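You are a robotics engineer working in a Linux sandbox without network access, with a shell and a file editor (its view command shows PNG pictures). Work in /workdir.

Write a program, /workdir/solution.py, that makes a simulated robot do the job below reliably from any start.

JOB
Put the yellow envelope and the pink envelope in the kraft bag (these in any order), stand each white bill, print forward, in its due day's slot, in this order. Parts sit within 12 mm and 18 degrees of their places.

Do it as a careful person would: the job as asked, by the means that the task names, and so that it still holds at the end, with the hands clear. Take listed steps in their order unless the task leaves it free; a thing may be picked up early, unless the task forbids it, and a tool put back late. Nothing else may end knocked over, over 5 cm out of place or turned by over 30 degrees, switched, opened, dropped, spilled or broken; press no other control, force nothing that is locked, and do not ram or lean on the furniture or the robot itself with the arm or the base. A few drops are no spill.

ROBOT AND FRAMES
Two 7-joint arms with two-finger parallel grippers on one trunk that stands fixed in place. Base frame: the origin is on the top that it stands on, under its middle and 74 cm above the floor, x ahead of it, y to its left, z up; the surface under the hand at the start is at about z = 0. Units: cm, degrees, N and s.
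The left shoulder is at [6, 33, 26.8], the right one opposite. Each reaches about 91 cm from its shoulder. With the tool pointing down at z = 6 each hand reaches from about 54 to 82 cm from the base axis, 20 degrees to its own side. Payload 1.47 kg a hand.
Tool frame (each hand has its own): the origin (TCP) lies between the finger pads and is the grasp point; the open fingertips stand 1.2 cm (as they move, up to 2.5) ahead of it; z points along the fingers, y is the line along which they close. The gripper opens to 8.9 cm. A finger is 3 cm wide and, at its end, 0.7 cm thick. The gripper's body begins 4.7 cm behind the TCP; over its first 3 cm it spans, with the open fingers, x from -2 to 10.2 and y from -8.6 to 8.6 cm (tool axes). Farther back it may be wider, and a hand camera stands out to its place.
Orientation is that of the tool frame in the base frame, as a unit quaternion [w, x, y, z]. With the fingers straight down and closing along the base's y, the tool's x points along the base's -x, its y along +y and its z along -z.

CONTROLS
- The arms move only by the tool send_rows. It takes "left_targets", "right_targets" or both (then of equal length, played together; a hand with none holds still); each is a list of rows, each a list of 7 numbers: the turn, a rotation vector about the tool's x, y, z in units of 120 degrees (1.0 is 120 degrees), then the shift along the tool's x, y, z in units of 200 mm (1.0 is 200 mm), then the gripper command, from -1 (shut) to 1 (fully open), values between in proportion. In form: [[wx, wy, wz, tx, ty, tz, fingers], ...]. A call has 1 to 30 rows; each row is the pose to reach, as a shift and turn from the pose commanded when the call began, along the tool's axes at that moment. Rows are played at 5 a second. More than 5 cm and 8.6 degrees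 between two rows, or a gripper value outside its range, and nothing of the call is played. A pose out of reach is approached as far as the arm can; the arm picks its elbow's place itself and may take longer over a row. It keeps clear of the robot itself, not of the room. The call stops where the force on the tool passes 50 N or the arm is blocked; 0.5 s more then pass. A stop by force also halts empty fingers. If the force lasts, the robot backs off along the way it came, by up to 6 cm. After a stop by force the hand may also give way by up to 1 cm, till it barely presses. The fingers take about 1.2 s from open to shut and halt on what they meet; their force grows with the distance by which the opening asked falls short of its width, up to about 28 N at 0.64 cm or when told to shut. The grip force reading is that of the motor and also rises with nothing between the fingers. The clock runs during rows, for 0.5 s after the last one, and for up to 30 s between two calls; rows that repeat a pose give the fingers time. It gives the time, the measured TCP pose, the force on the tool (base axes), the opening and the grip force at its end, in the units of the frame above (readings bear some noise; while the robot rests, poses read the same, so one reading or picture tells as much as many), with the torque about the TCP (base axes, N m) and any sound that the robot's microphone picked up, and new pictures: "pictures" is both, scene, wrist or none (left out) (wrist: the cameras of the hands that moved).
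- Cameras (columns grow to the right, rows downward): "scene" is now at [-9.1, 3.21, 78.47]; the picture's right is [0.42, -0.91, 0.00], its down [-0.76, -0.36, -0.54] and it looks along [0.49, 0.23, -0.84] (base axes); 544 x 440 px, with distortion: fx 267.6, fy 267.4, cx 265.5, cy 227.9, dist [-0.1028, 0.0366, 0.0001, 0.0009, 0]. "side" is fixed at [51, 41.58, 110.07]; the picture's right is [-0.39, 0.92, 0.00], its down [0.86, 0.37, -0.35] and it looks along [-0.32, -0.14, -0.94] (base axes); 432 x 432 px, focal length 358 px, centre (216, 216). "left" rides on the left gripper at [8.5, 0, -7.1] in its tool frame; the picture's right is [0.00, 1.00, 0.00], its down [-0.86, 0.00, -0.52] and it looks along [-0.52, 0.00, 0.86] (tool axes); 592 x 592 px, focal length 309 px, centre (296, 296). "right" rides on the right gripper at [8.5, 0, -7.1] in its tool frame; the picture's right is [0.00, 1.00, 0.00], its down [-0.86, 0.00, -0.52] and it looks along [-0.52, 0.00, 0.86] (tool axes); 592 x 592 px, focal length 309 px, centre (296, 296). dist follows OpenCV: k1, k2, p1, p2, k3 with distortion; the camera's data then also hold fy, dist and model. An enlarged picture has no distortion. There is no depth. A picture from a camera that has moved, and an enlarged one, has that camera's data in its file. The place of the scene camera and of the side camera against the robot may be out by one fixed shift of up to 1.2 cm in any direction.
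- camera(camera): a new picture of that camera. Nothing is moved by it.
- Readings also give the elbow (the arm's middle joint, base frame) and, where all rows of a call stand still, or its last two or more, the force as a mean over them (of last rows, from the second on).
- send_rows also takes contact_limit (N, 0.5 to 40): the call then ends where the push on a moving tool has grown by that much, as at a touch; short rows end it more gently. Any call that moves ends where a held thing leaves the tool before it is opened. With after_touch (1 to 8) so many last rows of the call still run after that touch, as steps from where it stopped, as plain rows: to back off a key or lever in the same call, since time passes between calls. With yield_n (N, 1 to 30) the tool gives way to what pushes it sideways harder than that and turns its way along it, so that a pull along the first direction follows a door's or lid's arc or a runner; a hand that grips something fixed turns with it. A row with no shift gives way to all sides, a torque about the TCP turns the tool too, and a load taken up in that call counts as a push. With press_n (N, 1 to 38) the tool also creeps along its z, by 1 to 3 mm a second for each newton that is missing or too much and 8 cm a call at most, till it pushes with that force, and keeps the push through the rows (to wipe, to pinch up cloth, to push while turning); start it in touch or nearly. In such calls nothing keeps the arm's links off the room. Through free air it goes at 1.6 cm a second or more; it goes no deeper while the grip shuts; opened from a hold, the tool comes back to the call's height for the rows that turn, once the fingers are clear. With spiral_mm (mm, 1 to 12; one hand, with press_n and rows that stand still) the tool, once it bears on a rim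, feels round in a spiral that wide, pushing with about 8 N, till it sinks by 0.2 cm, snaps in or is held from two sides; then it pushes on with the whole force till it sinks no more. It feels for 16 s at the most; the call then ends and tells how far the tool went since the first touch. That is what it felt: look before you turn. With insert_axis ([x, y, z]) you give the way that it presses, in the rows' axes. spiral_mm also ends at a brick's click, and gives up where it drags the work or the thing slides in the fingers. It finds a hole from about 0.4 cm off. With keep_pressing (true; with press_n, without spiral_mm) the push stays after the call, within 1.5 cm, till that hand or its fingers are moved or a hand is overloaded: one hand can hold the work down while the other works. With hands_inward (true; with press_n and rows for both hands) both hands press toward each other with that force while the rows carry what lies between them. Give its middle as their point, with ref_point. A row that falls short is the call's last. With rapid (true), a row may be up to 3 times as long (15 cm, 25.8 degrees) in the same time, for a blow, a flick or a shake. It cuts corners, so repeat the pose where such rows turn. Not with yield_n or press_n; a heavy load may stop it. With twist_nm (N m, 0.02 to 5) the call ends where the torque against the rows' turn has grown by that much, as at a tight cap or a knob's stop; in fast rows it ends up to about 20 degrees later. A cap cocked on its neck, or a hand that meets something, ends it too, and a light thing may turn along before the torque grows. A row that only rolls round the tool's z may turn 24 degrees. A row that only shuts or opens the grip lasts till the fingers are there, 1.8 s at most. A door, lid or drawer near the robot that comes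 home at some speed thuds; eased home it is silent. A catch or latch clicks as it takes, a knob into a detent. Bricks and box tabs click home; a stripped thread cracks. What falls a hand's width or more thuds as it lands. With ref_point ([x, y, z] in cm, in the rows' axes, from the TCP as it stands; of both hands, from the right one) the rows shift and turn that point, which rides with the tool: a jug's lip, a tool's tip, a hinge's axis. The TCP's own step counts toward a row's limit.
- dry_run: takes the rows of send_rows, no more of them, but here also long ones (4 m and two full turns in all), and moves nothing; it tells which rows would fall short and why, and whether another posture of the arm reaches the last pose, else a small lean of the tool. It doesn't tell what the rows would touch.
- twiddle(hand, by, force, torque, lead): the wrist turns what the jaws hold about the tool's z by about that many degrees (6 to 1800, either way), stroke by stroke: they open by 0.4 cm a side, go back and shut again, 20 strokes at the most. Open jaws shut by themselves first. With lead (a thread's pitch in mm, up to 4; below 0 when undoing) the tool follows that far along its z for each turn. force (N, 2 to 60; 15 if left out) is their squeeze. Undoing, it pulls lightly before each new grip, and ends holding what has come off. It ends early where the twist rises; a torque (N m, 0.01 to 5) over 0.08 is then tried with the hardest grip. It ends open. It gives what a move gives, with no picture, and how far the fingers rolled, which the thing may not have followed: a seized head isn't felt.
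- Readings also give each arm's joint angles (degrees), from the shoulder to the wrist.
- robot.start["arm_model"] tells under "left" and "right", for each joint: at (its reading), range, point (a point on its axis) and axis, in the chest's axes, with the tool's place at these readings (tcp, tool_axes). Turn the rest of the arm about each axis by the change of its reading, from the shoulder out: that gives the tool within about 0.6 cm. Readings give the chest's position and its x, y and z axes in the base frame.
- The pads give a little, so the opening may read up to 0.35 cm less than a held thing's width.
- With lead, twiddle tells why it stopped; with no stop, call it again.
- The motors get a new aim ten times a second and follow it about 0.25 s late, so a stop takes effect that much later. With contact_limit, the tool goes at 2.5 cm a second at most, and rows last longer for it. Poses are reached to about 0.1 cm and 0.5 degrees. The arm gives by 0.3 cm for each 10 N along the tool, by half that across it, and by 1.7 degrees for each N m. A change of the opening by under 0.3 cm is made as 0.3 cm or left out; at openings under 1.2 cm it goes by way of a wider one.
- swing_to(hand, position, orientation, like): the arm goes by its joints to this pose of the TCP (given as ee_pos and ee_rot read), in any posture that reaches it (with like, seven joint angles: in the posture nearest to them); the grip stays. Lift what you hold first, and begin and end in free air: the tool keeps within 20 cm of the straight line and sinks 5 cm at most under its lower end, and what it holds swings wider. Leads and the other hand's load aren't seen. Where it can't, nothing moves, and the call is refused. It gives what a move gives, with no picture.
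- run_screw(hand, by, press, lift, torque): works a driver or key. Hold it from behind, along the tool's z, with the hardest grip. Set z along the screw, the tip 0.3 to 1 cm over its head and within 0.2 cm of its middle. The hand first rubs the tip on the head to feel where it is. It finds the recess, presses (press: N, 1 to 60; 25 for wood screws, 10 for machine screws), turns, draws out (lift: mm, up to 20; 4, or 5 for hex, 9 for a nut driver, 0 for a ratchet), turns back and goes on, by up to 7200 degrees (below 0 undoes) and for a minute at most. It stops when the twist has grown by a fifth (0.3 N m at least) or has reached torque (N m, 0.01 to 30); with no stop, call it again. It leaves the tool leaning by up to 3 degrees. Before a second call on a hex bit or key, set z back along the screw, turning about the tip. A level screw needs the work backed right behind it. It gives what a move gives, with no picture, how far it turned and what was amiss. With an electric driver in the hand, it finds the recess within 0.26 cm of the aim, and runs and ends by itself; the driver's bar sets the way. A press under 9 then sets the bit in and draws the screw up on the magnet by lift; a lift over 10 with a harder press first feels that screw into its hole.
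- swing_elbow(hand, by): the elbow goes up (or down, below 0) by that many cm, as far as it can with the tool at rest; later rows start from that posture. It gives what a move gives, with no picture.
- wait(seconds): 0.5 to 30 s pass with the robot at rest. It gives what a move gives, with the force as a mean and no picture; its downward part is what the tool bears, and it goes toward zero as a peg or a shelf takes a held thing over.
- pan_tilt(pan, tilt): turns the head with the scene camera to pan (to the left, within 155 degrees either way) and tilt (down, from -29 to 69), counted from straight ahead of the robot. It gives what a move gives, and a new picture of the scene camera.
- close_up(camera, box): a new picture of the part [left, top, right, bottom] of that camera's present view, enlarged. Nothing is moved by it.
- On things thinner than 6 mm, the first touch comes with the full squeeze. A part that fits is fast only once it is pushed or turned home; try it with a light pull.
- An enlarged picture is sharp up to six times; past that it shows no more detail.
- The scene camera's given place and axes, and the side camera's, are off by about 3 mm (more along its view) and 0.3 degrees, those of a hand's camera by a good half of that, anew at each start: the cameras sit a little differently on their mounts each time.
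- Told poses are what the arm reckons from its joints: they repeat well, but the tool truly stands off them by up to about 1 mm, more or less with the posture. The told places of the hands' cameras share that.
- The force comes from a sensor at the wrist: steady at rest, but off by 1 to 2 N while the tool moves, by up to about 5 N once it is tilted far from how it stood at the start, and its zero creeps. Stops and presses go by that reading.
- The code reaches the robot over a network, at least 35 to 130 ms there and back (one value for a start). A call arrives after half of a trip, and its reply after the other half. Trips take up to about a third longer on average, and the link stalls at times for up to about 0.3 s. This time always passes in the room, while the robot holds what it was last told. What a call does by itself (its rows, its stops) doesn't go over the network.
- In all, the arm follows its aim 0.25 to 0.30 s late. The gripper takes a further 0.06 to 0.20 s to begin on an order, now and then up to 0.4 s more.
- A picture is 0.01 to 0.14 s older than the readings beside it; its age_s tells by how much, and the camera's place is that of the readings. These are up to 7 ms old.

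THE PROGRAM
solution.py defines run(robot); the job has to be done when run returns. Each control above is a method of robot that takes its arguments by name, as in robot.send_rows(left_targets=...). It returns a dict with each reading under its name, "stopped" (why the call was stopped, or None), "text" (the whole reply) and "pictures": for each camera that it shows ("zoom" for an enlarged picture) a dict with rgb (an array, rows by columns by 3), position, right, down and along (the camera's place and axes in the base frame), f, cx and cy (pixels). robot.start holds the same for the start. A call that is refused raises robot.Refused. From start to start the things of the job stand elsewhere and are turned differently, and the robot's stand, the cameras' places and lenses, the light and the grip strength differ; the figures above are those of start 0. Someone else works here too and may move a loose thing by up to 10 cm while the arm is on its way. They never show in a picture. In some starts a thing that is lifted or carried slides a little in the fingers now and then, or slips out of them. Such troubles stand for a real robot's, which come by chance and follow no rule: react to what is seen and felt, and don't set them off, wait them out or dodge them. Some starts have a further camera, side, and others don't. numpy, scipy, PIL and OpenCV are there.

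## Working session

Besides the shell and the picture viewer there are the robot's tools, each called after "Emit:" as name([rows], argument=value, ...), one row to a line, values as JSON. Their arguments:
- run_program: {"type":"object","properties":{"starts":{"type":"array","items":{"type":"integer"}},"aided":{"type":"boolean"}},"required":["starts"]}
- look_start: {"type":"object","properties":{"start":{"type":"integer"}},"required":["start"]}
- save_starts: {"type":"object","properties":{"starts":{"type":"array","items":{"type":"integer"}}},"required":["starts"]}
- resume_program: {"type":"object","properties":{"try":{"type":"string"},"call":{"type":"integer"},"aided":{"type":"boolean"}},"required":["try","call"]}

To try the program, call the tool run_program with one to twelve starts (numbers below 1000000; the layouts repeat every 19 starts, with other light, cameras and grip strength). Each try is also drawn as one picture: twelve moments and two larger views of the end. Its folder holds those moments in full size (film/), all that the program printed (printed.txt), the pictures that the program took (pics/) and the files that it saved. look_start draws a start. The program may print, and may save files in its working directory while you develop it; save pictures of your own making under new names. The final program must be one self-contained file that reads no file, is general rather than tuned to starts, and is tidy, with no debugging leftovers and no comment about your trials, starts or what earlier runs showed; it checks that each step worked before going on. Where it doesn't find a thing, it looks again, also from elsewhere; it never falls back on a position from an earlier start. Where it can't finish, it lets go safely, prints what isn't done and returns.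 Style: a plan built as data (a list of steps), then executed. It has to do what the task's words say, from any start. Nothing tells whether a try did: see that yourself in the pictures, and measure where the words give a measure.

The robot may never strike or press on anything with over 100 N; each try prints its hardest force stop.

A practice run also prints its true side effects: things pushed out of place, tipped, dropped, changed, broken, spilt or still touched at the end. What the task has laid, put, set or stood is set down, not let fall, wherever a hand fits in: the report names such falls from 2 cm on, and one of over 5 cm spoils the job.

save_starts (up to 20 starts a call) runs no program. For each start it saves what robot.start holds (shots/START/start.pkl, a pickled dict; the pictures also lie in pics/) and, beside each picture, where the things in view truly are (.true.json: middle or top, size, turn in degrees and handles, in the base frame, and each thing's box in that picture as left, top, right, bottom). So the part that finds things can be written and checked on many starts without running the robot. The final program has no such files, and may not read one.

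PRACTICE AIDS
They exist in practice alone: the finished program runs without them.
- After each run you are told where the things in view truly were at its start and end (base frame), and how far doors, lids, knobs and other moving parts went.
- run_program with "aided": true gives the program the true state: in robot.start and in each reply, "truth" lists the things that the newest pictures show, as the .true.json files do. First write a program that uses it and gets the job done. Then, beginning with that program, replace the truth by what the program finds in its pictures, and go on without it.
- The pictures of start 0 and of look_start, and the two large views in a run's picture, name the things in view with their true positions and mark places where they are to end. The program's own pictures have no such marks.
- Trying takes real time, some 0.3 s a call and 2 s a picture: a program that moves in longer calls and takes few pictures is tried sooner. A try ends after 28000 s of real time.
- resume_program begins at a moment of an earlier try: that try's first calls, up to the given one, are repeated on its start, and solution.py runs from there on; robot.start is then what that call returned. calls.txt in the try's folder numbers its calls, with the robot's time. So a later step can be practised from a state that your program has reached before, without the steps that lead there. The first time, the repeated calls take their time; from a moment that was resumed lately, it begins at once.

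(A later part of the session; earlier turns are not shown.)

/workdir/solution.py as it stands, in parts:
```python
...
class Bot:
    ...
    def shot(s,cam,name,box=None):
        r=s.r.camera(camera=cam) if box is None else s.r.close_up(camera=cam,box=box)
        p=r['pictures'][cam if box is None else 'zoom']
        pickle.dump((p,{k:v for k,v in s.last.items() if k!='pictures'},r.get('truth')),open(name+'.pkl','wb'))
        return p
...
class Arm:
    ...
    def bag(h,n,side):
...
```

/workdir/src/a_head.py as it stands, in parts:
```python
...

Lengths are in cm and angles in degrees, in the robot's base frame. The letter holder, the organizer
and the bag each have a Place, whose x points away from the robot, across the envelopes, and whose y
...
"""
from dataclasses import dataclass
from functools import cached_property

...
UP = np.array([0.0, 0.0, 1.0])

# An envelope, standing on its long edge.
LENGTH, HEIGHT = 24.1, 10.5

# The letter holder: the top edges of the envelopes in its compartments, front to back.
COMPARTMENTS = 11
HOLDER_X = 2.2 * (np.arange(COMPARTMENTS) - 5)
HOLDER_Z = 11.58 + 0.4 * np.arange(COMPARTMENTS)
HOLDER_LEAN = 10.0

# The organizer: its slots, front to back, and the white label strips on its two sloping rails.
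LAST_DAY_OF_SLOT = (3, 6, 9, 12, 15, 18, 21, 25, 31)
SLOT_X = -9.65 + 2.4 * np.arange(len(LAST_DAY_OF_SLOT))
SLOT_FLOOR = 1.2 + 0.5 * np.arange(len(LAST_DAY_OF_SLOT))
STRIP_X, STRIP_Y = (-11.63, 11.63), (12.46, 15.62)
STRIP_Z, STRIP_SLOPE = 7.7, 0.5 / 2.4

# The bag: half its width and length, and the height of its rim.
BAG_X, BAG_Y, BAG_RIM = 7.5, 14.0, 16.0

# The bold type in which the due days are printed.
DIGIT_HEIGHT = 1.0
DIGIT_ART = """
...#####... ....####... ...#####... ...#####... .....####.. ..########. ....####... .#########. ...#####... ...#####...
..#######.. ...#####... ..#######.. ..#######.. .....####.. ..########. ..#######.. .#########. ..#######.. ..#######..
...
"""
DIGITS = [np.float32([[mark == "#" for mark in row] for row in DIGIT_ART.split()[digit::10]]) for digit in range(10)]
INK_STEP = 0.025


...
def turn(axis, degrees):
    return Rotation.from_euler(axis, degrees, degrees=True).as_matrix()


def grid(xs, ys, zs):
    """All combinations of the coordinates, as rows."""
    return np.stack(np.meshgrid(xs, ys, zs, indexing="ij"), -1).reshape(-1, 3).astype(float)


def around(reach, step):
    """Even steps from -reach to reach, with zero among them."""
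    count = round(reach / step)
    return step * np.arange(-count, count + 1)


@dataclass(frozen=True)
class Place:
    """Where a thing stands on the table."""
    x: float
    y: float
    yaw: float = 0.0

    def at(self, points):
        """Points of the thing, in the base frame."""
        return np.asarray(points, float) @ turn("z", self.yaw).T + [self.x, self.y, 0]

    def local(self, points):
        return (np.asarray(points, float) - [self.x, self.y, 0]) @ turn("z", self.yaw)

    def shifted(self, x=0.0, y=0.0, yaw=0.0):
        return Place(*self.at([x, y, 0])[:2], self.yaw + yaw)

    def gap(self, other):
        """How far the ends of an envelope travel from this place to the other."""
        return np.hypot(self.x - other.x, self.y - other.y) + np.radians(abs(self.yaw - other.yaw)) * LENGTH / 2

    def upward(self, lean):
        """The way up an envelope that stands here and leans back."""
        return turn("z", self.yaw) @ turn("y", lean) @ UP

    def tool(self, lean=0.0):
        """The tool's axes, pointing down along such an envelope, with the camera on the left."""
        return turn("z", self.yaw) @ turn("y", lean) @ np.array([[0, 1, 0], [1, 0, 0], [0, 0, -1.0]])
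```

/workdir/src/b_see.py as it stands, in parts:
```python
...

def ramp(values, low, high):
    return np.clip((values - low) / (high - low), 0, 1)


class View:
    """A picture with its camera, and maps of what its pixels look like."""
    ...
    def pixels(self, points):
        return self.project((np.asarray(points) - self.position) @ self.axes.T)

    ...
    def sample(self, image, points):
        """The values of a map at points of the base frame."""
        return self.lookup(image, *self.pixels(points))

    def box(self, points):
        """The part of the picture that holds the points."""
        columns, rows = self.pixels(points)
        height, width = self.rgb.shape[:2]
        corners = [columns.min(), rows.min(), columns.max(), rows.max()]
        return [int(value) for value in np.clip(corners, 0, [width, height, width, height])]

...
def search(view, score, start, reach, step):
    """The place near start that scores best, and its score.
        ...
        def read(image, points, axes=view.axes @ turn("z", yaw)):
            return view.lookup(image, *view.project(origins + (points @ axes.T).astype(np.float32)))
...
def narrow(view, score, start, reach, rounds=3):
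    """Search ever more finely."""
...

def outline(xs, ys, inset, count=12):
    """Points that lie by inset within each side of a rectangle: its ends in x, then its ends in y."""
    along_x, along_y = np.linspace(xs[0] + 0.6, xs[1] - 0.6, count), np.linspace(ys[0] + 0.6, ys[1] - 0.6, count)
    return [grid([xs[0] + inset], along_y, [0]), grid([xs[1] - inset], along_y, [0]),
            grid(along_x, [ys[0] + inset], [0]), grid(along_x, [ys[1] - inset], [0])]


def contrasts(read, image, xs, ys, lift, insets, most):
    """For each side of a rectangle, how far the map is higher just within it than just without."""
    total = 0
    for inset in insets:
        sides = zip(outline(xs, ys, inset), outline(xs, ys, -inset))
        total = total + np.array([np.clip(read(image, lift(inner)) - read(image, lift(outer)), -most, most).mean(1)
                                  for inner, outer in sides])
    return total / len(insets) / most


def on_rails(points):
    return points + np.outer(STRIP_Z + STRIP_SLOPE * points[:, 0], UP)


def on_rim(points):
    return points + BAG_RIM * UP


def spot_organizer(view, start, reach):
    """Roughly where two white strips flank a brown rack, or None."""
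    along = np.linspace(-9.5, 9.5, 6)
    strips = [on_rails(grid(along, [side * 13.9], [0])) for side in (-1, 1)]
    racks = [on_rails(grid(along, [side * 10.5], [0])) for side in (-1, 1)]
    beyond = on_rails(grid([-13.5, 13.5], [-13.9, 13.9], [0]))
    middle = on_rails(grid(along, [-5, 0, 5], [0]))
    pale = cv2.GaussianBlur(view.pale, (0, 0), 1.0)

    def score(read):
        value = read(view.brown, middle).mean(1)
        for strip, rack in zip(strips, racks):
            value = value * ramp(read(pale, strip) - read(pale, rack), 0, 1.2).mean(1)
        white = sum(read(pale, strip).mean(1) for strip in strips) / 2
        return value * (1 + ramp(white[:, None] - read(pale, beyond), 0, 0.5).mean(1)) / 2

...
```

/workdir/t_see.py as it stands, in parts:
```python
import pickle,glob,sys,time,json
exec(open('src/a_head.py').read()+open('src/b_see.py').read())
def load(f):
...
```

```bash
cd /workdir && mkdir -p old && cp -r src old/src_v0 && cp solution.py old/aided_solution.py && python - <<'EOF'
s=open('src/a_head.py').read()
a=s.index('# An envelope, standing'); b=s.index('# The bold type')
s=s[:a]+'''# An envelope, standing on its long edge.
LENGTH, HEIGHT = 24.1, 10.5

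# The letter holder: its stepped compartments, in which the envelopes lean back.
COMPARTMENTS = 11
HOLDER_PITCH, HOLDER_STEP, HOLDER_LEAN = 2.2, 0.4, 10.0
HOLDER_FIRST_TOP = 11.58

# The organizer: its slots, front to back, and the white label strips on its two sloping rails.
LAST_DAY_OF_SLOT = (3, 6, 9, 12, 15, 18, 21, 25, 31)
SLOT_X = -9.65 + 2.4 * np.arange(len(LAST_DAY_OF_SLOT))
SLOT_FLOOR = 1.2 + 0.5 * np.arange(len(LAST_DAY_OF_SLOT))
SLOT_LEAN = 8.5
STRIP_X, STRIP_Y = (-11.63, 11.63), (12.46, 15.62)
STRIP_Z, STRIP_SLOPE = 7.7, 0.5 / 2.4

# How far the top edge of a leaning envelope is behind the middle of its slot, and above the slot's floor.
TOP_BEHIND, TOP_ABOVE = 1.5, 10.36

# The bag: half its width and length, and the height of its rim.
BAG_X, BAG_Y, BAG_RIM = 7.5, 14.0, 16.0

'''+s[b:]
s=s.replace('''DIGIT_HEIGHT = 1.0
''','''DIGIT_HEIGHT, INK_STEP = 1.0, 0.025
''').replace('''for digit in range(10)]
INK_STEP = 0.025
''','''for digit in range(10)]
''')
s=s.replace('from dataclasses import dataclass\n','from dataclasses import dataclass, replace\n')
s=s.rstrip('\n')+'''


@dataclass(frozen=True)
class Edge:
    """The middle of a standing envelope's top edge, and how far the envelope leans back."""
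    place: Place
    height: float
    lean: float

    def at(self, across, along, below=(0,)):
        """Points across the edge, along it and down the envelope's face, in the base frame."""
        points = grid(across, along, below)
        return self.place.at(points * [1, 1, 0]) + self.height * UP - points[:, 2:] * self.place.upward(self.lean)

    def grasp(self, above, along=0.0):
        """The pose of a tool in the envelope's plane, so far above the edge."""
        return self.at([0], [along], [-above])[0], self.place.tool(self.lean)


def holder_edge(holder, compartment):
    place = holder.shifted(x=HOLDER_PITCH * (compartment - COMPARTMENTS // 2))
    return Edge(place, HOLDER_FIRST_TOP + HOLDER_STEP * compartment, HOLDER_LEAN)


def slot_edge(organizer, slot, way=1):
    """The top edge of an envelope that leans back (way 1) or forward (way -1) in a slot."""
    return Edge(organizer.shifted(x=SLOT_X[slot] + way * TOP_BEHIND), SLOT_FLOOR[slot] + TOP_ABOVE, way * SLOT_LEAN)


'''
open('src/a_head.py','w').write(s)

s=open('src/b_see.py').read()
s=s[:s.index('def outline(')]
s=s.replace('''def ramp(values''','''TABLE, TABLE_REACH = Place(36, -5), (25, 50, 40)
MOVED_REACH = (11, 11, 24)
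MIRROR_SHIFTS = around(0.7, 0.01)


def ramp(values''')
s+='''def outline(xs, ys, inset, count=12):
    """Points that lie by inset within the four sides of a rectangle."""
    along_x, along_y = np.linspace(xs[0] + 0.6, xs[1] - 0.6, count), np.linspace(ys[0] + 0.6, ys[1] - 0.6, count)
    return np.concatenate([grid([xs[0] + inset, xs[1] - inset], along_y, [0]),
                           grid(along_x, [ys[0] + inset, ys[1] - inset], [0])])


def contrast(image, xs, ys, lift, insets):
    """A score for search: how far the map is higher just within a rectangle than just without."""
    inner, outer = (lift(np.concatenate([outline(xs, ys, way * inset) for inset in insets])) for way in (1, -1))
    return lambda read: np.clip(read(image, inner) - read(image, outer), -1, 1).mean(1)


def on_rails(points):
    return points + np.outer(STRIP_Z + STRIP_SLOPE * points[:, 0], UP)


def on_rim(points):
    return points + BAG_RIM * UP


def spot_organizer(view):
    """Roughly where on the table two white strips flank a brown rack, or None."""
    along = np.linspace(-9.5, 9.5, 6)
    strips = [on_rails(grid(along, [side * 13.9], [0])) for side in (-1, 1)]
    racks = [on_rails(grid(along, [side * 10.5], [0])) for side in (-1, 1)]
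    beyond = on_rails(grid([-13.5, 13.5], [-13.9, 13.9], [0]))
    middle = on_rails(grid(along, [-5, 0, 5], [0]))
    pale = cv2.GaussianBlur(view.pale, (0, 0), 1.0)

    def score(read):
        value = read(view.brown, middle).mean(1)
        for strip, rack in zip(strips, racks):
            value = value * ramp(read(pale, strip) - read(pale, rack), 0, 1.2).mean(1)
        white = sum(read(pale, strip).mean(1) for strip in strips) / 2
        return value * (1 + ramp(white[:, None] - read(pale, beyond), 0, 0.5).mean(1)) / 2

    place, value = search(view, score, TABLE, TABLE_REACH, (1, 1, 6))
    return place if value > 0.5 else None


def fit_organizer(view, start):
    """The organizer's exact place by the outline of its left label strip, seen from above, or None."""
    def strip(*insets):
        return contrast(view.pale / 0.7, STRIP_X, STRIP_Y, on_rails, insets)

    place, _ = search(view, strip(0.6), start, MOVED_REACH, (0.5, 0.5, 2.5))
    place, _ = narrow(view, strip(0.2, 0.5), place, (1, 1, 3), 1)
    place, value = narrow(view, strip(0.08, 0.2), place, (0.4, 0.4, 1.5))
    return place if value > 0.5 else None


def spot_bag(view):
    """Roughly where on the table a brown opening of the bag's size is, or None."""
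    inside = np.concatenate([grid(np.linspace(-6, 6, 4), np.linspace(-12.5, 12.5, 6), [BAG_RIM]),
                             grid([-6.5, 6.5], np.linspace(-12.5, 12.5, 6), [5])])
    plain = ramp(cv2.blur(view.ridge, (9, 9)), 0.25, 0.1) * view.brown
    rim = contrast(view.brown, (-BAG_X, BAG_X), (-BAG_Y, BAG_Y), on_rim, [1.0])
    place, value = search(view, lambda read: read(plain, inside).mean(1) ** 2 * (1 + rim(read)) / 2,
                          TABLE, TABLE_REACH, (1, 1, 8))
    return place if value > 0.3 else None


def fit_bag(view, start):
    """The bag's exact place by its rim, seen from above, or None."""
    def rim(*insets):
        return contrast(view.brown, (-BAG_X, BAG_X), (-BAG_Y, BAG_Y), on_rim, insets)

    place, _ = search(view, rim(1.0), start, MOVED_REACH, (0.7, 0.7, 4))
    place, _ = narrow(view, rim(0.4, 1.0), place, (1.5, 1.5, 5), 1)
    place, value = narrow(view, rim(0.15, 0.4), place, (0.7, 0.7, 2.5), 2)
    return place if value > 0.35 else None


def lies_in_bag(view, bag, colour):
    floor = bag.at(grid(around(6, 1), around(9, 1), [0.3]))
    return np.percentile(view.sample(view.paper(colour), floor), 65) > 0.18


def edge_strength(view, edge):
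    """How clearly, from 0 to 1, a top edge shows close to where it is expected."""
    across = around(0.4, 0.05)
    return view.sample(view.ridge, edge.at(across, around(11, 0.75))).reshape(len(across), -1).mean(1).max()


def miscount(view, holder, compartments):
    """By how many compartments the envelopes stand farther back than this place of the holder says."""
    strengths = {k: edge_strength(view, holder_edge(holder, k)) for k in range(-4, COMPARTMENTS + 4)}
    return max(range(-4, 5), key=lambda shift: sum(strengths[k + shift] for k in compartments) + 0.25 * (shift == 0))


def fit_holder(view, start, compartments, organizer):
    """The holder's place by the top edges of the envelopes in these compartments, or None."""
    ridge = view.ridge.copy()
    rack = np.transpose(view.pixels(organizer.at(grid([-12, 12], [-13, 13], [5, 15])))).astype(np.int32)
    cv2.fillConvexPoly(ridge, cv2.convexHull(rack), 0)

    def edges(image, count):
        along = np.linspace(-LENGTH / 2 + 0.6, LENGTH / 2 - 0.6, count)
        points = np.concatenate([holder_edge(Place(0, 0), k).at([0], along) for k in compartments])
        return lambda read: read(image, points).mean(1)

    place, _ = search(view, edges(cv2.GaussianBlur(ridge, (0, 0), 1.2), 8), start, (21, 12, 40), (0.3, 1.5, 2))
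    place, _ = narrow(view, edges(ridge, 40), place, (0.5, 2, 2))
    place = place.shifted(x=HOLDER_PITCH * miscount(view, place, compartments))
    place, value = narrow(view, edges(ridge, 40), place, (0.5, 2, 2))
    return place if value > 0.5 else None


def edge_profile(view, edge, colour, along):
    """How far a top edge stands out from what is on both sides of it, at these points along it."""
    profile = -np.inf
    for image in (view.light, view.paper(colour)):
        middle, front, back = (gaussian_filter1d(view.sample(image, edge.at([x], along)), 2) for x in (0, -0.3, 0.3))
        profile = np.maximum(profile, middle - np.maximum(front, back))
    return profile


def fit_top_edge(view, edge, colour):
    """A top edge, seen edge-on from above, corrected across its length and in yaw, or None."""
    middle, front, back = (grid([x], np.linspace(-8, 10.5, 40), [edge.height]) for x in (0, -0.25, 0.25))

    def standing_out(read):
        line, before, behind = (read(view.light, points) for points in (middle, front, back))
        return (np.clip(line - np.maximum(before, behind), -0.1, 0.4) + 0.2 * (2 * line - before - behind)).mean(1)

    place, _ = search(view, standing_out, edge.place, (0.9, 0, 3), (0.05, 1, 0.3))
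    soft = cv2.GaussianBlur(view.light, (0, 0), 1.0)
    place, _ = search(view, lambda read: read(soft, middle).mean(1), place, (0.1, 0, 0.4), (0.02, 1, 0.1))
    edge = replace(edge, place=place)
    shown = ramp(edge_profile(view, edge, colour, np.arange(-8, 10, 0.025)), 0.03, 0.13)
    return edge if shown.mean() > 0.85 else None


def fit_left_end(view, edge, colour):
    """A top edge corrected along its length by where its left end shows, or None."""
    along = LENGTH / 2 + around(2.4, 0.025)
    profile = edge_profile(view, edge, colour, along)
    shown = ramp(profile, 0.03, 0.13)
    end = along[np.cumsum(shown - 0.5).argmax()]
    close = np.flatnonzero((along > end - 0.4) & (along < end + 0.1))
    end = along[close[np.gradient(profile)[close].argmin()]]
    if abs(end - LENGTH / 2) > 1.4:
        return None
    drop = shown[(along > end - 1) & (along < end)].mean() - shown[(along > end) & (along < end + 0.8)].mean()
    return replace(edge, place=edge.place.shifted(y=end - LENGTH / 2)) if drop > 0.5 else None


def mirror_scores(view, position, axes):
    """How well the fingers in a wrist picture mirror each other about each of MIRROR_SHIFTS."""
    across = around(3.5, 0.01)
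    patch = view.sample(view.light, position + grid([1.5], across, np.arange(-1.5, 2.6, 0.05)) @ axes.T)
    patch = patch.reshape(len(across), -1)
    dark = np.median(patch[(abs(across) > 0.7) & (abs(across) < 1.1)])
    edges = np.gradient(cv2.GaussianBlur(ramp(patch, dark + 0.3, dark + 0.7), (0, 0), 2), axis=0)
    offsets = np.arange(15, 270)
    middles = np.searchsorted(across, MIRROR_SHIFTS - 0.005)
    return np.array([-np.sum(edges[middle + offsets] * edges[middle - offsets]) for middle in middles])


def tell_colours(view, edges):
    """The colours of the envelopes with these top edges, seen from the front; most of them are white."""
    tints = np.array([np.median(view.sample(view.tint, edge.at([-0.1], around(10, 0.5), [0.4, 0.8]))) for edge in edges])
    tints -= np.median(tints)
    return ["pink" if tint > max(0.1, tints.max() / 2) else "yellow" if tint < min(-0.2, tints.min() / 2) else "white"
            for tint in tints]


def date_patch(edge):
    """The part of a bill's face where the line with its due day ends, in rows and columns as it reads."""
    along, below = np.arange(-2.5, -9.2, -INK_STEP), np.arange(-0.8, 3.0, INK_STEP)
    return edge.at([-0.1], along, below).reshape(len(along), len(below), 3).swapaxes(0, 1)


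def red_ink(view, patch):
    red, green, _ = cv2.split(view.sample(view.rgb, patch))
    paper = cv2.blur(cv2.dilate(green, np.ones((21, 21))), (21, 21))
    shade = np.median(red / green)
    return ramp(np.minimum((red / shade - green) * 2.5, paper - green) / paper, 0.1, 1)


def day_scores(view, edge):
    """How well each day of the month matches the number that ends the red line on a bill."""
    ink = red_ink(view, date_patch(edge))
    tall = round(DIGIT_HEIGHT / INK_STEP)
    top = np.convolve(ink.sum(1), np.ones(tall), "valid").argmax()
    line = np.pad(ink, tall)[top + tall - 8:top + 2 * tall + 8]
    marked = np.flatnonzero(line[8:-8].mean(0) > 0.2 * line[8:-8].mean(0).max())
    scores = np.zeros(LAST_DAY_OF_SLOT[-1])
    if len(marked) < tall:
        return scores
    line = cv2.GaussianBlur(line, (0, 0), 1.5)
    for index in range(len(scores)):
        glyphs = np.hstack([DIGITS[int(digit)] for digit in str(index + 1)])
        for scale in (0.94, 1.0, 1.07):
            size = scale * tall / glyphs.shape[0]
            shape = np.pad(cv2.resize(glyphs, None, fx=size, fy=size), ((4, 4), (round(0.35 * tall), 6)))
            window = line[:, max(0, marked[-1] - shape.shape[1]):marked[-1] + 22]
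            match = cv2.matchTemplate(window, cv2.GaussianBlur(shape, (0, 0), 2.0), cv2.TM_CCOEFF_NORMED)
            scores[index] = max(scores[index], match.max())
    return scores


'''
open('src/b_see.py','w').write(s)
EOF
cat > src/c_act.py <<'EOF'
# ---------------------------------------------------------------- moving

FULL_OPENING, NARROW, SHUT = 8.9, 0.75, 0.0
TRAVEL_Z = 31.0
ROWS_PER_CALL = 18


class Trouble(Exception):
    """A step didn't work."""


class Hand:
    """One arm with its gripper and its camera. A pose is a position and the tool's axes."""

    def __init__(self, robot, side):
        self.robot, self.side = robot, side
        self.reading = robot.start
        self.opening = FULL_OPENING
        self.symmetry = np.zeros(len(MIRROR_SHIFTS))

    @property
    def position(self):
        return np.array(self.reading[f"{self.side}_ee_pos"], float)

    @property
    def axes(self):
        w, x, y, z = self.reading[f"{self.side}_ee_rot"]
        return Rotation.from_quat([x, y, z, w]).as_matrix()

    @property
    def holds(self):
        return self.opening == SHUT and self.reading[f"{self.side}_gripper_width"] > 0.05

    def play(self, states, **options):
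        """Send one row for each position, axes and opening; tells whether the call ran to its end."""
        rows = [[*Rotation.from_matrix(self.axes.T @ axes).as_rotvec(degrees=True) / 120,
                 *self.axes.T @ (position - self.position) / 20, 2 * opening / FULL_OPENING - 1]
                for position, axes, opening in states]
        self.reading = self.robot.send_rows(**{f"{self.side}_targets": np.array(rows).tolist()}, **options)
        self.opening = states[-1][2]
        return not self.reading["stopped"]

    def glide(self, *poses, step=4.5, **options):
        """Go through the poses in straight lines and come to rest; tells whether nothing stopped the hand."""
        states, position, axes = [], self.position, self.axes
        for goal, goal_axes in poses:
            spin = Rotation.from_matrix(axes.T @ goal_axes).as_rotvec(degrees=True)
            count = int(max(np.linalg.norm(goal - position) / step, np.linalg.norm(spin) / 8)) + 1
            states += [(position + share * (goal - position),
                        axes @ Rotation.from_rotvec(share * spin, degrees=True).as_matrix(), self.opening)
                       for share in np.arange(1, count + 1) / count]
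            position, axes = goal, goal_axes
        states.append(states[-1])
        return all(self.play(states[first:first + ROWS_PER_CALL], **options)
                   for first in range(0, len(states), ROWS_PER_CALL))

    def move(self, *poses, step=4.5):
        """Go through free air."""
        if not self.glide(*poses, step=step):
            raise Trouble(f"the {self.side} hand was stopped: {self.reading['stopped']}")
        if np.linalg.norm(self.position - poses[-1][0]) > 1:
            raise Trouble(f"the {self.side} hand fell short of its goal")

    def feel(self, pose, force):
        """Go slowly toward the pose until something is touched; tells how far the hand stays from it."""
        self.glide(pose, contact_limit=force)
        return np.linalg.norm(self.position - pose[0])

    def grip(self, opening):
        if opening != self.opening:
            self.play([(self.position, self.axes, opening)])

    def rise(self):
        """Draw back along the fingers, gently at first, to where all things pass under a held envelope."""
        if self.position[2] < TRAVEL_Z - 4:
            back = self.axes[:, 2] / self.axes[2, 2]
            self.move(*[(self.position + height * back, self.axes) for height in (1.5, 3, TRAVEL_Z - self.position[2])])

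    def swing(self, position, axes, posture):
        x, y, z, w = Rotation.from_matrix(axes).as_quat().tolist()
        self.reading = self.robot.swing_to(hand=self.side, position=position, orientation=[w, x, y, z], like=posture)
        if np.linalg.norm(self.position - position) > 2:
            raise Trouble(f"the {self.side} hand didn't get to its starting pose")

    def look(self, box=None):
        """A picture, whole or enlarged. The fingers in it tell how far the camera sits off the middle."""
        if box is None:
            view = View(self.robot.camera(camera=self.side)["pictures"][self.side])
            if self.opening == NARROW:
                self.symmetry += mirror_scores(view, self.position, self.axes)
        else:
            view = View(self.robot.close_up(camera=self.side, box=box)["pictures"]["zoom"])
        view.position -= MIRROR_SHIFTS[self.symmetry.argmax()] * self.axes[:, 1]
        return view


# ---------------------------------------------------------------- the job

# Where each hand starts, and the joint angles that keep its elbow up.
STARTING_POSES = {"right": ([36, -24, 42], [12, -29, 3, 112, 1, 97, -75]),
                  "left": ([32, 30, 42], [-9, -39, 9, 118, 5, 100, 89])}

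# From where things are looked at; each list is tried in turn. The hand's points are given in the thing's place.
HEAD_TURNS = [(8, 56), (-12, 60), (28, 60), (8, 44)]
ORGANIZER_VANTAGES = [(0, 4, TRAVEL_Z), (0, 4, 42), (-5, 0, 38), (5, 7, 38)]
BAG_VANTAGES = [(0, 5, 42), (0, 8, 46), (-5, 2, 46), (5, 2, 46)]
HOLDER_VANTAGES = [(0, 0.5, 42), (-8, -3, 45), (8, -3, 45)]
READING_VANTAGES = [(-14, 0, 39), (-12, -3, 40), (-14, -2, 42)]
EDGE_VANTAGES = [(1.5, 28), (0.5, 32), (1.5, 36)]

# The left hand passes the coloured envelopes to the right hand by standing them in this slot.
RELAY_SLOT = 1
ENTRY_LEAN = 7.0
BAG_GRASP_DEPTH = 0.8

# Laying an envelope down in the bag: its foot rests by one wall while its top sinks back on a finger.
# The rows are its lean, its foot's distance from the bag's middle, the opening, the tool's lean and
# how far the fingertips reach past its top.
LAY_DOWN = [(26, 45, 60, 72, 80), (6.7, 7.3, 7.8, 8.1, 8.2), (1.3, 3, 4, 4.5, 4.5), (22, 17, 8, 3, 0),
            (2.2, 2.0, 1.7, 1.2, 0.8)]


def lay_down_states(bag, way):
    states = []
    for lean in (29, 35, 41, 47, 53, 58, 63, 68, 73, 78):
        foot, opening, tool_lean, overlap = (np.interp(lean, LAY_DOWN[0], row) for row in LAY_DOWN[1:])
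        top = bag.at([-way * foot, 0, 0]) + HEIGHT * bag.upward(way * lean)
        axes = bag.tool(way * tool_lean)
        fingertips = 2.5 - 0.016 * opening ** 2
        states.append((top + axes @ [0, -way * opening / 2, overlap - fingertips], axes, opening))
    return states


@dataclass
class Envelope:
    """One piece of mail. where is "holder", "slot" or "bag": the place to look for it if no hand has it."""
    colour: str
    compartment: int
    day: int = 0
    where: str = "holder"

    @property
    def slot(self):
        return int(np.searchsorted(LAST_DAY_OF_SLOT, self.day)) if self.day else RELAY_SLOT

    def __str__(self):
        return f"bill due on day {self.day}" if self.day else f"{self.colour} envelope"


class Desk:
    """The robot's hands, what it knows about the things before it, and the steps of the job."""

    def __init__(self, robot):
        self.robot = robot
        self.left, self.right = Hand(robot, "left"), Hand(robot, "right")
        self.organizer = self.bag = self.holder = None
        self.mail = []
        self.last_taken = None

    # Finding things

    def raise_hands(self):
        for hand in (self.right, self.left):
            position, posture = STARTING_POSES[hand.side]
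            hand.swing(position, Place(0, 0).tool(), posture)
            hand.grip(NARROW)

    def survey(self):
        """Spot the organizer and the bag with the head camera."""
        for pan, tilt in HEAD_TURNS:
            view = View(self.robot.pan_tilt(pan=pan, tilt=tilt)["pictures"]["scene"])
            self.organizer = self.organizer or spot_organizer(view)
            self.bag = self.bag or spot_bag(view)
            if self.organizer and self.bag:
                return
        raise Trouble("the bag isn't in view" if self.organizer else "the organizer isn't in view")

    @staticmethod
    def home_in(hand, name, place, vantages, fit):
        """Hover over a thing and follow it until it shows where it was expected; gives its place."""
        for vantage in vantages:
            for _ in range(3):
                hand.move((place.at(vantage), place.tool()))
                found = fit(hand.look(), place)
                if found is None:
                    break
                if found.gap(place) < 2:
                    return found
                place = found
        raise Trouble(f"the {name} can't be found")

    def find_organizer(self, hand):
        self.organizer = self.home_in(hand, "organizer", self.organizer, ORGANIZER_VANTAGES, fit_organizer)

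    def find_bag(self):
        self.bag = self.home_in(self.right, "bag", self.bag, BAG_VANTAGES, fit_bag)

    def filled_compartments(self):
        taken = {envelope.compartment for envelope in self.mail if envelope.where != "holder"}
        return [k for k in range(COMPARTMENTS) if k not in taken]

    def find_holder(self):
        """Search where the holder was last seen, or else to the left of the organizer."""
        self.holder = self.home_in(
            self.left, "letter holder", self.holder or self.organizer.shifted(2, 33), HOLDER_VANTAGES,
            lambda view, start: fit_holder(view, start, self.filled_compartments(), self.organizer))

    def read_mail(self):
        """Tell the coloured envelopes from the bills and read the due days, from more sides while in doubt."""
        self.find_holder()
        edges = [holder_edge(self.holder, k) for k in range(COMPARTMENTS)]
        readings = []
        for vantage in READING_VANTAGES:
            self.left.move((self.holder.at(vantage), self.holder.tool()))
            view = self.left.look()
            colours = tell_colours(view, edges)
            if colours.count("yellow") != 1 or colours.count("pink") != 1:
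                continue
            adverts = [Envelope(colour, k) for k, colour in enumerate(colours) if colour != "white"]
            bills = [k for k, colour in enumerate(colours) if colour == "white"]
            reading = []
            for group in np.array_split(bills, 3):
                close = self.left.look(view.box(np.concatenate([date_patch(edges[k]) for k in group])))
                reading += [day_scores(close, edges[k]) for k in group]
            readings.append(reading)
            scores = np.mean(readings, axis=0)
            second, best = np.sort(scores)[:, -2:].T
            if best.min() > 0.7 and ((best - second).min() > 0.02 or len(readings) == len(READING_VANTAGES)):
                self.mail = adverts + [Envelope("white", k, int(day) + 1) for k, day in zip(bills, scores.argmax(1))]
                return
        raise Trouble("the mail can't be read")

    @staticmethod
    def sight(hand, edge, fit):
        """Look down an envelope's plane, from several heights if need be; gives its top edge or None."""
        for along, z in EDGE_VANTAGES:
            hand.move(edge.grasp(z - edge.height, along))
            found = fit(hand.look(), edge)
            if found:
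                return found
        return None

    def sight_in_holder(self, envelope):
        def fit(view, edge):
            if miscount(view, self.holder, self.filled_compartments()):
                return None
            edge = fit_top_edge(view, edge, envelope.colour)
            return edge and fit_left_end(view, edge, envelope.colour)

        return self.sight(self.left, holder_edge(self.holder, envelope.compartment), fit)

    def sight_in_slot(self, hand, envelope, way=1):
        return self.sight(hand, slot_edge(self.organizer, envelope.slot, way),
                          lambda view, edge: fit_top_edge(view, edge, envelope.colour))

    # Taking and setting down

    def park(self, hand):
        """Wait beside the organizer, out of the other hand's way."""
        if hand is self.left:
            position = np.array([32, max(30, self.organizer.y + 30), 34])
        else:
            position = np.array([36, min(-24, self.organizer.y - 30), 40])
        if np.linalg.norm(hand.position - position) > 2:
            hand.move((position, Place(0, 0).tool()))

    def pinch(self, hand, envelope, edge, depth=0.0):
        """Take an envelope by the middle of its top edge and lift it out."""
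        if edge is None:
            raise Trouble(f"the {envelope} isn't in the {envelope.where}")
        hand.move(edge.grasp(11), edge.grasp(3.5))
        if hand.feel(edge.grasp(-depth), 4) > 0.5:
            raise Trouble(f"the fingers met something above the {envelope}")
        self.last_taken = envelope
        hand.grip(SHUT)
        hand.rise()
        if not hand.holds:
            raise Trouble(f"the {envelope} isn't in the fingers")

    def take_from_holder(self, envelope):
        self.left.grip(NARROW)
        edge = self.sight_in_holder(envelope)
        if edge is None:
            self.find_holder()
            edge = self.sight_in_holder(envelope)
        self.pinch(self.left, envelope, edge)

    def take_from_slot(self, hand, envelope, depth=0.0):
        hand.grip(NARROW)
        self.find_organizer(hand)
        edge = self.sight_in_slot(hand, envelope) or self.sight_in_slot(hand, envelope, way=-1)
        self.pinch(hand, envelope, edge, depth)

    @staticmethod
    def lower_into(hand, edge):
        """Lower the held envelope into the slot under this edge until it touches; tells whether it is down."""
        slot, floor = edge.place.shifted(x=-TOP_BEHIND), edge.height - TOP_ABOVE

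        def pose(z):
            return slot.at([(z - floor - 1.2) * np.tan(np.radians(ENTRY_LEAN)), 0, z]), slot.tool(ENTRY_LEAN)

        hand.rise()
        hand.move(pose(TRAVEL_Z))
        hand.move(pose(floor + 19.5), pose(floor + 17))
        hand.feel(pose(floor + 8), 3)
        return hand.position[2] < floor + HEIGHT + 2.4

    def stand_in_slot(self, hand, envelope):
        self.find_organizer(hand)
        envelope.where = "slot"
        if not any(self.lower_into(hand, slot_edge(self.organizer.shifted(y=aside), envelope.slot))
                   for aside in (0, 0.4, -0.4)):
            raise Trouble(f"the {envelope} doesn't go into its slot")
        hand.grip(NARROW)
        hand.rise()

    def lay_in_bag(self, envelope, way):
        """Set the envelope's foot down by the bag's near wall (way 1) or far wall (way -1) and ease it flat."""
        hand = self.right
        self.find_bag()
        envelope.where = "bag"
        lean = way * LAY_DOWN[3][0]
        entry = self.bag.at([-way * 6.4, 0, 1.2]) + (HEIGHT - BAG_GRASP_DEPTH) * self.bag.upward(lean)
        axes = self.bag.tool(lean)
        hand.move((entry + 19 * UP, axes))
        if hand.feel((entry, axes), 3) > 2.2:
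            raise Trouble(f"the {envelope} doesn't go into the bag")
        hand.play([(hand.position, axes, LAY_DOWN[2][0])] + lay_down_states(self.bag, way))
        hand.move((self.bag.at([-way * 0.3, 0, 7]), self.bag.tool()), step=2)
        hand.grip(NARROW)
        hand.rise()

    # Whole steps, each of which can be tried again after trouble

    def file(self, envelope):
        """Stand an envelope in its slot with the left hand and see that it leans back there."""
        self.park(self.right)
        if not self.left.holds:
            if envelope.where == "holder":
                self.take_from_holder(envelope)
            else:
                self.take_from_slot(self.left, envelope)
        self.stand_in_slot(self.left, envelope)
        if self.sight_in_slot(self.left, envelope) is None:
            raise Trouble(f"the {envelope} doesn't stand in its slot")

    def discard(self, envelope, way):
        """Move an envelope from its slot to the bag with the right hand and see that it lies there."""
        self.park(self.left)
        if envelope.where == "slot" and not self.right.holds:
            self.take_from_slot(self.right, envelope, BAG_GRASP_DEPTH)
        if self.right.holds:
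            self.lay_in_bag(envelope, way)
        self.find_bag()
        if not lies_in_bag(self.right.look(), self.bag, envelope.colour):
            raise Trouble(f"the {envelope} doesn't lie in the bag")

    def check_bills(self):
        """See that all bills still stand in their slots, and stand any that doesn't anew."""
        self.find_organizer(self.left)
        view = self.left.look()
        for bill in self.mail:
            if bill.day and edge_strength(view, slot_edge(self.organizer, bill.slot)) < 0.3:
                if self.sight_in_slot(self.left, bill) is None:
                    self.file(bill)

    def back_off(self):
        for hand in (self.left, self.right):
            hand.rise()

    def let_go(self):
        """Put a held envelope back where the hand got it, and leave the hands clear."""
        self.back_off()
        for hand in (self.left, self.right):
            if hand.holds:
                envelope = self.last_taken
                self.lower_into(hand, holder_edge(self.holder, envelope.compartment) if hand is self.left
                                else slot_edge(self.organizer, envelope.slot))
                hand.grip(NARROW)
                hand.rise()


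# ---------------------------------------------------------------- the plan

ATTEMPTS = 3


def looking_plan(desk):
    """Steps are tuples of a description, an action and its arguments."""
    return [("raise the hands", desk.raise_hands),
            ("find the organizer and the bag", desk.survey),
            ("find the mail and read it", desk.read_mail)]


def sorting_plan(desk):
    adverts = [envelope for envelope in desk.mail if not envelope.day]
    bills = sorted((envelope for envelope in desk.mail if envelope.day), key=lambda bill: bill.day)
    plan = []
    # The two envelopes go down by opposite walls, so that their nudges to the bag cancel.
    for envelope, way in zip(adverts, (1, -1)):
        plan += [(f"pass the {envelope} to the right hand", desk.file, envelope),
                 (f"put the {envelope} in the bag", desk.discard, envelope, way)]
    plan += [(f"stand the {bill} in its slot", desk.file, bill) for bill in bills]
    return plan + [("check the bills", desk.check_bills)]


def attempt(desk, description, action, *arguments):
    try:
        desk.back_off()
        action(*arguments)
        return True
    except (Trouble, desk.robot.Refused) as trouble:
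        print(f"Trying to {description}: {trouble}")
        return False


def execute(desk, plan):
    """Do the steps in their order; gives the descriptions of those that aren't done."""
    for index, step in enumerate(plan):
        if not any(attempt(desk, *step) for _ in range(ATTEMPTS)):
            return [description for description, *_ in plan[index:]]
    return []


def run(robot):
    desk = Desk(robot)
    undone = execute(desk, looking_plan(desk))
    undone = undone + ["sort the mail"] if undone else execute(desk, sorting_plan(desk))
    undone += execute(desk, [("let go and leave the hands clear", desk.let_go)])
    print("Not done: " + "; ".join(undone) if undone else "The mail is sorted.")
EOF
cat src/a_head.py src/b_see.py src/c_act.py > solution.py && python -c "import ast;ast.parse(open('solution.py').read())" && wc solution.py && awk 'length>120' solution.py; grep -h "^PICK" runs/012_*/printed.txt | grep -vc "stop=None"; grep -h "^STAND" runs/012_start2[0-3]/printed.txt | cut -c1-110 | head -14
```

```text
  876  4680 39680 solution.py
    tints = np.array([np.median(view.sample(view.tint, edge.at([-0.1], around(10, 0.5), [0.4, 0.8]))) for edge in edges])
0
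STAND yellow envelope 1 t=28.3 p=[29.68, 5.03, 12.1] F=[-0.3, 0.1, 0.6] w=0.17 g=22.7 q=[-3.1, -10.5, 50.0, 14
STAND pink envelope 1 t=75.6 p=[29.67, 4.99, 12.17] F=[-0.4, 0.1, 0.9] w=0.17 g=22.8 q=[0.7, -9.9, 46.3, 142.4
STAND rent bill 0 t=123.2 p=[27.22, 5.12, 11.63] F=[-0.1, 0.9, 1.3] w=0.17 g=23.0 q=[8.2, -12.5, 41.9, 146.0, 
STAND phone bill 1 t=143.3 p=[29.73, 4.88, 12.26] F=[-0.2, 0.5, 0.5] w=0.17 g=22.6 q=[7.4, -8.8, 39.7, 142.3, 
STAND water bill 2 t=163.5 p=[32.1, 4.97, 12.61] F=[-0.3, 0.8, 1.2] w=0.17 g=22.8 q=[6.9, -5.1, 37.6, 138.6, 1
STAND dentist bill 3 t=183.4 p=[34.43, 5.02, 13.14] F=[0.2, 0.2, 1.2] w=0.17 g=22.4 q=[8.9, -2.2, 33.3, 135.1,
STAND power bill 4 t=203.3 p=[36.9, 5.04, 13.69] F=[-0.2, 0.9, 1.2] w=0.17 g=23.5 q=[9.4, 1.3, 30.7, 130.7, 4.
STAND gym bill 5 t=223.1 p=[39.29, 5.05, 14.22] F=[-0.1, 1.0, 0.9] w=0.17 g=22.8 q=[11.4, 4.1, 27.1, 126.6, 2.
STAND gas bill 6 t=245.5 p=[41.67, 4.97, 14.73] F=[0.0, 0.6, 0.3] w=0.17 g=22.4 q=[19.2, 6.9, 17.6, 122.0, 2.5
STAND insurance bill 7 t=265.4 p=[44.14, 5.04, 15.18] F=[0.0, 0.2, 0.9] w=0.17 g=23.1 q=[17.6, 10.4, 17.7, 116
STAND cable bill 8 t=284.8 p=[46.47, 4.93, 15.69] F=[-0.2, 0.5, 0.9] w=0.17 g=23.1 q=[16.1, 13.5, 18.3, 111.9,
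STAND yellow envelope 1 t=26.8 p=[24.68, 10.12, 12.09] F=[-0.2, -0.1, 1.3] w=0.16 g=24.0 q=[1.9, -29.2, 46.0, 
STAND pink envelope 1 t=73.4 p=[24.76, 9.94, 12.06] F=[0.2, 0.0, 1.0] w=0.16 g=23.9 q=[4.4, -27.8, 43.7, 154.5
STAND rent bill 0 t=119.3 p=[22.33, 10.04, 11.63] F=[-0.1, 0.0, 1.5] w=0.16 g=23.4 q=[11.6, -30.7, 40.6, 158.1
```

```bash
cd /workdir && cat > t_see.py <<'EOF'
import pickle,glob,sys,time,json
exec(open('src/a_head.py').read()+open('src/b_see.py').read()+open('src/c_act.py').read())
np.set_printoptions(linewidth=220,precision=2,suppress=True)
def load(f):
    p,r,T=pickle.load(open(f,'rb')); return View(p),r,T
def tplace(t): return Place(t['centre'][0],t['centre'][1],t.get('yaw',-90)+90)
def tbag(T):
    t=T['kraft bag']; y=t.get('yaw',0); return Place(*t['centre'][:2],y-90*round(y/90))
def tedge(t):
    pl=tplace(t); return pl.shifted(x=5.25*np.sin(np.radians(t['tilt'])))
def tholder(T):
    P=[tedge(T[n]).shifted(x=-2.2*(k-5)) for k,n in enumerate(NAMES)]
    return Place(np.mean([p.x for p in P]),np.mean([p.y for p in P]),P[0].yaw)
NAMES=['yellow envelope','pink envelope']+[n+' bill' for n in 'gas water cable rent insurance power phone gym dentist'.split()]
DAYS=[0,0,20,9,28,1,23,15,5,16,11]
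def err(a,t): return np.r_[t.local([a.x,a.y,0])[:2],a.yaw-t.yaw].round(2) if a else np.full(3,np.nan)
RUNS=sorted(glob.glob('runs/008_*')+glob.glob('runs/012_*'))
def files(tag): return [f for d in RUNS for f in sorted(glob.glob(f'{d}/*_{tag}.pkl'))]
def one(d,tag): return (sorted(glob.glob(f'{d}/*_{tag}.pkl'))+[None])[0]
def col(n): return 'white' if 'bill' in n else n.split()[0]
EOF
cat > t10.py <<'EOF'
from t_see import *
rng=np.random.default_rng(1)
E=[];N=0
for d in RUNS:
    t=time.time()
    T0=load(one(d,'org0'))[2]; H=tholder(T0); tb=tbag(T0); to=tb.shifted(-7,32.5)
    v=load(one(d,'scene0'))[0]; o=spot_organizer(v); b=spot_bag(v)
    v=load(one(d,'hold0') or one(d,'read'))[0]; h=fit_holder(v,to.shifted(2,33),range(11),to)
    v=load(one(d,'read'))[0]; ed=[holder_edge(h,k) for k in range(11)]; c=tell_colours(v,ed)
    v=load(one(d,'readzz'))[0]; S=np.array([day_scores(v,ed[k]) for k in range(2,11)]); s=np.sort(S)
    print(d[-7:],err(o,to),err(b,tb),err(h,H),''.join(x[0] for x in c),list(S.argmax(1)+1)==DAYS[2:],round(s[:,-1].min(),2),round((s[:,-1]-s[:,-2]).min(),3),round(time.time()-t,1))
    left=list(range(11))
    for f in sorted(glob.glob(d+'/*_hover_*.pkl')):
        v,r,T=load(f); k=[i for i,n_ in enumerate(NAMES) if n_[:4]==f[-8:-4]][0]
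        if k not in left:
            e=fit_top_edge(v,slot_edge(to,1),col(NAMES[k])); 
            if e is None: print('relay none',f)
            continue
        m=miscount(v,h,left); e=fit_top_edge(v,holder_edge(h,k),col(NAMES[k])); e2=e and fit_left_end(v,e,col(NAMES[k]))
        if m or not e2: print('  ',f,m,bool(e),bool(e2))
        else: E.append(err(e2.place,tedge(T[NAMES[k]])))
        left.remove(k)
    for f in sorted(glob.glob(d+'/*_stood_*.pkl')):
        v,r,T=load(f); k=[i for i,n_ in enumerate(NAMES) if n_[:4]==f[-8:-4]][0]; sl=Envelope('',0,DAYS[k]).slot
        if fit_top_edge(v,slot_edge(to,sl),col(NAMES[k])) is None: print('stood none',f)
        for s2 in (sl+1,sl+2):
            if s2<9 and fit_top_edge(v,slot_edge(to,s2),col(NAMES[k])) is not None: print('ghost',f,s2)
E=np.array(E); print(len(E),E.mean(0),E.std(0),np.abs(E).max(0))
EOF
python t10.py 2>&1 | tail -70
```

```text
ghost runs/012_start26/023_stood_pink.pkl 3
ghost runs/012_start26/036_stood_phon.pkl 2
ghost runs/012_start26/036_stood_phon.pkl 3
ghost runs/012_start26/048_stood_powe.pkl 5
ghost runs/012_start26/048_stood_powe.pkl 6
start27 [0.2 1.  0. ] [0.2 1.5 0. ] [0.02 0.15 0.4 ] ypwwwwwwwww True 0.88 0.02 1.0
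ghost runs/012_start27/013_stood_yell.pkl 2
ghost runs/012_start27/013_stood_yell.pkl 3
ghost runs/012_start27/023_stood_pink.pkl 2
ghost runs/012_start27/023_stood_pink.pkl 3
ghost runs/012_start27/036_stood_phon.pkl 2
ghost runs/012_start27/036_stood_phon.pkl 3
ghost runs/012_start27/048_stood_powe.pkl 5
ghost runs/012_start27/048_stood_powe.pkl 6
start28 [-0.8  1.   0. ] [0.2 1.5 0. ] [ 0.01 -0.37 -0.33] ypwwwwwwwww True 0.9 0.023 1.0
ghost runs/012_start28/013_stood_yell.pkl 2
ghost runs/012_start28/013_stood_yell.pkl 3
ghost runs/012_start28/023_stood_pink.pkl 2
ghost runs/012_start28/023_stood_pink.pkl 3
ghost runs/012_start28/036_stood_phon.pkl 2
ghost runs/012_start28/036_stood_phon.pkl 3
ghost runs/012_start28/048_stood_powe.pkl 5
ghost runs/012_start28/048_stood_powe.pkl 6
start29 [0.2 0.  0. ] [-0.8  0.5  0. ] [-0.01  0.15 -0.44] ypwwwwwwwww True 0.89 0.022 1.0
ghost runs/012_start29/013_stood_yell.pkl 2
ghost runs/012_start29/013_stood_yell.pkl 3
ghost runs/012_start29/023_stood_pink.pkl 2
ghost runs/012_start29/023_stood_pink.pkl 3
ghost runs/012_start29/036_stood_phon.pkl 2
ghost runs/012_start29/036_stood_phon.pkl 3
ghost runs/012_start29/048_stood_powe.pkl 5
ghost runs/012_start29/048_stood_powe.pkl 6
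start31 [-0.8  0.   0. ] [0.2 0.5 0. ] [-0.12 -0.11  0.18] ypwwwwwwwww True 0.88 0.016 1.1
ghost runs/012_start31/013_stood_yell.pkl 2
ghost runs/012_start31/013_stood_yell.pkl 3
ghost runs/012_start31/023_stood_pink.pkl 2
ghost runs/012_start31/023_stood_pink.pkl 3
ghost runs/012_start31/036_stood_phon.pkl 2
ghost runs/012_start31/036_stood_phon.pkl 3
ghost runs/012_start31/048_stood_powe.pkl 5
ghost runs/012_start31/048_stood_powe.pkl 6
start32 [1.2 0.  0. ] [0.2 0.5 0. ] [-0.08  0.16 -0.04] ypwwwwwwwww True 0.85 0.022 1.1
ghost runs/012_start32/013_stood_yell.pkl 2
ghost runs/012_start32/013_stood_yell.pkl 3
ghost runs/012_start32/023_stood_pink.pkl 2
ghost runs/012_start32/023_stood_pink.pkl 3
ghost runs/012_start32/036_stood_phon.pkl 2
ghost runs/012_start32/036_stood_phon.pkl 3
ghost runs/012_start32/048_stood_powe.pkl 5
ghost runs/012_start32/048_stood_powe.pkl 6
start33 [0.2 1.  0. ] [0.2 0.5 0. ] [ 0.07 -0.51  0.2 ] ypwwwwwwwww True 0.93 0.027 1.0
ghost runs/012_start33/013_stood_yell.pkl 2
ghost runs/012_start33/013_stood_yell.pkl 3
ghost runs/012_start33/023_stood_pink.pkl 2
ghost runs/012_start33/023_stood_pink.pkl 3
ghost runs/012_start33/036_stood_phon.pkl 2
ghost runs/012_start33/036_stood_phon.pkl 3
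ghost runs/012_start33/048_stood_powe.pkl 5
ghost runs/012_start33/048_stood_powe.pkl 6
start34 [0.2 0.  0. ] [-0.8 -0.5  0. ] [-0.25  0.52  0.22] ypwwwwwwwww True 0.92 0.026 1.0
   runs/012_start34/049_hover_gym .pkl 0 True False
ghost runs/012_start34/013_stood_yell.pkl 2
ghost runs/012_start34/013_stood_yell.pkl 3
ghost runs/012_start34/023_stood_pink.pkl 2
ghost runs/012_start34/023_stood_pink.pkl 3
ghost runs/012_start34/036_stood_phon.pkl 2
ghost runs/012_start34/036_stood_phon.pkl 3
ghost runs/012_start34/048_stood_powe.pkl 5
ghost runs/012_start34/048_stood_powe.pkl 6
174 [ 0.03  0.04 -0.02] [0.15 0.19 0.21] [0.32 0.44 0.44]
```

```bash
cd /workdir && cat > t11.py <<'EOF'
from t_see import *
import collections
D=collections.defaultdict(list)
def feats(v,e):
    P=e.at([0],np.arange(-8,10,0.1)); c=v.sample(v.rgb,P)
    return [np.median(v.sample(v.brown,P)),np.median(np.log(c[:,0]/c[:,2])),np.median(v.sample(v.tint,P)),np.median(v.sample(v.pale,P))-np.percentile(v.pale,98),np.median(v.sample(v.light,P))-np.percentile(v.light,98)]
for d in RUNS:
    T0=load(one(d,'org0'))[2]; H=tholder(T0); to=tbag(T0).shifted(-7,32.5); left=list(range(11))
    for f in sorted(glob.glob(d+'/*_hover_*.pkl')):
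        v,r,T=load(f); k=[i for i,n_ in enumerate(NAMES) if n_[:4]==f[-8:-4]][0]; c=col(NAMES[k])
        if k not in left: D['relay '+c].append(feats(v,fit_top_edge(v,slot_edge(to,1),c))); continue
        D['holder '+c].append(feats(v,fit_top_edge(v,holder_edge(H,k),c))); left.remove(k)
        for j in (k-1,k+1):
            if 0<=j<11 and j not in left:
                e=fit_top_edge(v,holder_edge(H,j),'white')
                D['holder ghost'].append(feats(v,e) if e else [np.nan]*5)
    for f in sorted(glob.glob(d+'/*_stood_*.pkl')):
        v,r,T=load(f); k=[i for i,n_ in enumerate(NAMES) if n_[:4]==f[-8:-4]][0]; sl=Envelope('',0,DAYS[k]).slot; c=col(NAMES[k])
        D['stood '+c].append(feats(v,fit_top_edge(v,slot_edge(to,sl),c)))
        for s2 in (sl+1,):
            if s2<9:
                e=fit_top_edge(v,slot_edge(to,s2),c); D['ghost'].append(feats(v,e) if e else [np.nan]*5)
for k,L in D.items(): L=np.array(L); print(k.ljust(14),len(L),np.isfinite(L[:,0]).sum(),np.nanmin(L,0),np.nanmax(L,0))
EOF
python t11.py 2>&1 | tail -20
```

```text
Traceback (most recent call last):
  File "/workdir/t11.py", line 19, in <module>
    D['stood '+c].append(feats(v,fit_top_edge(v,slot_edge(to,sl),c)))
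                         ~~~~~^^^^^^^^^^^^^^^^^^^^^^^^^^^^^^^^^^^^^^
  File "/workdir/t11.py", line 5, in feats
    P=e.at([0],np.arange(-8,10,0.1)); c=v.sample(v.rgb,P)
      ^^^^
AttributeError: 'NoneType' object has no attribute 'at'
```

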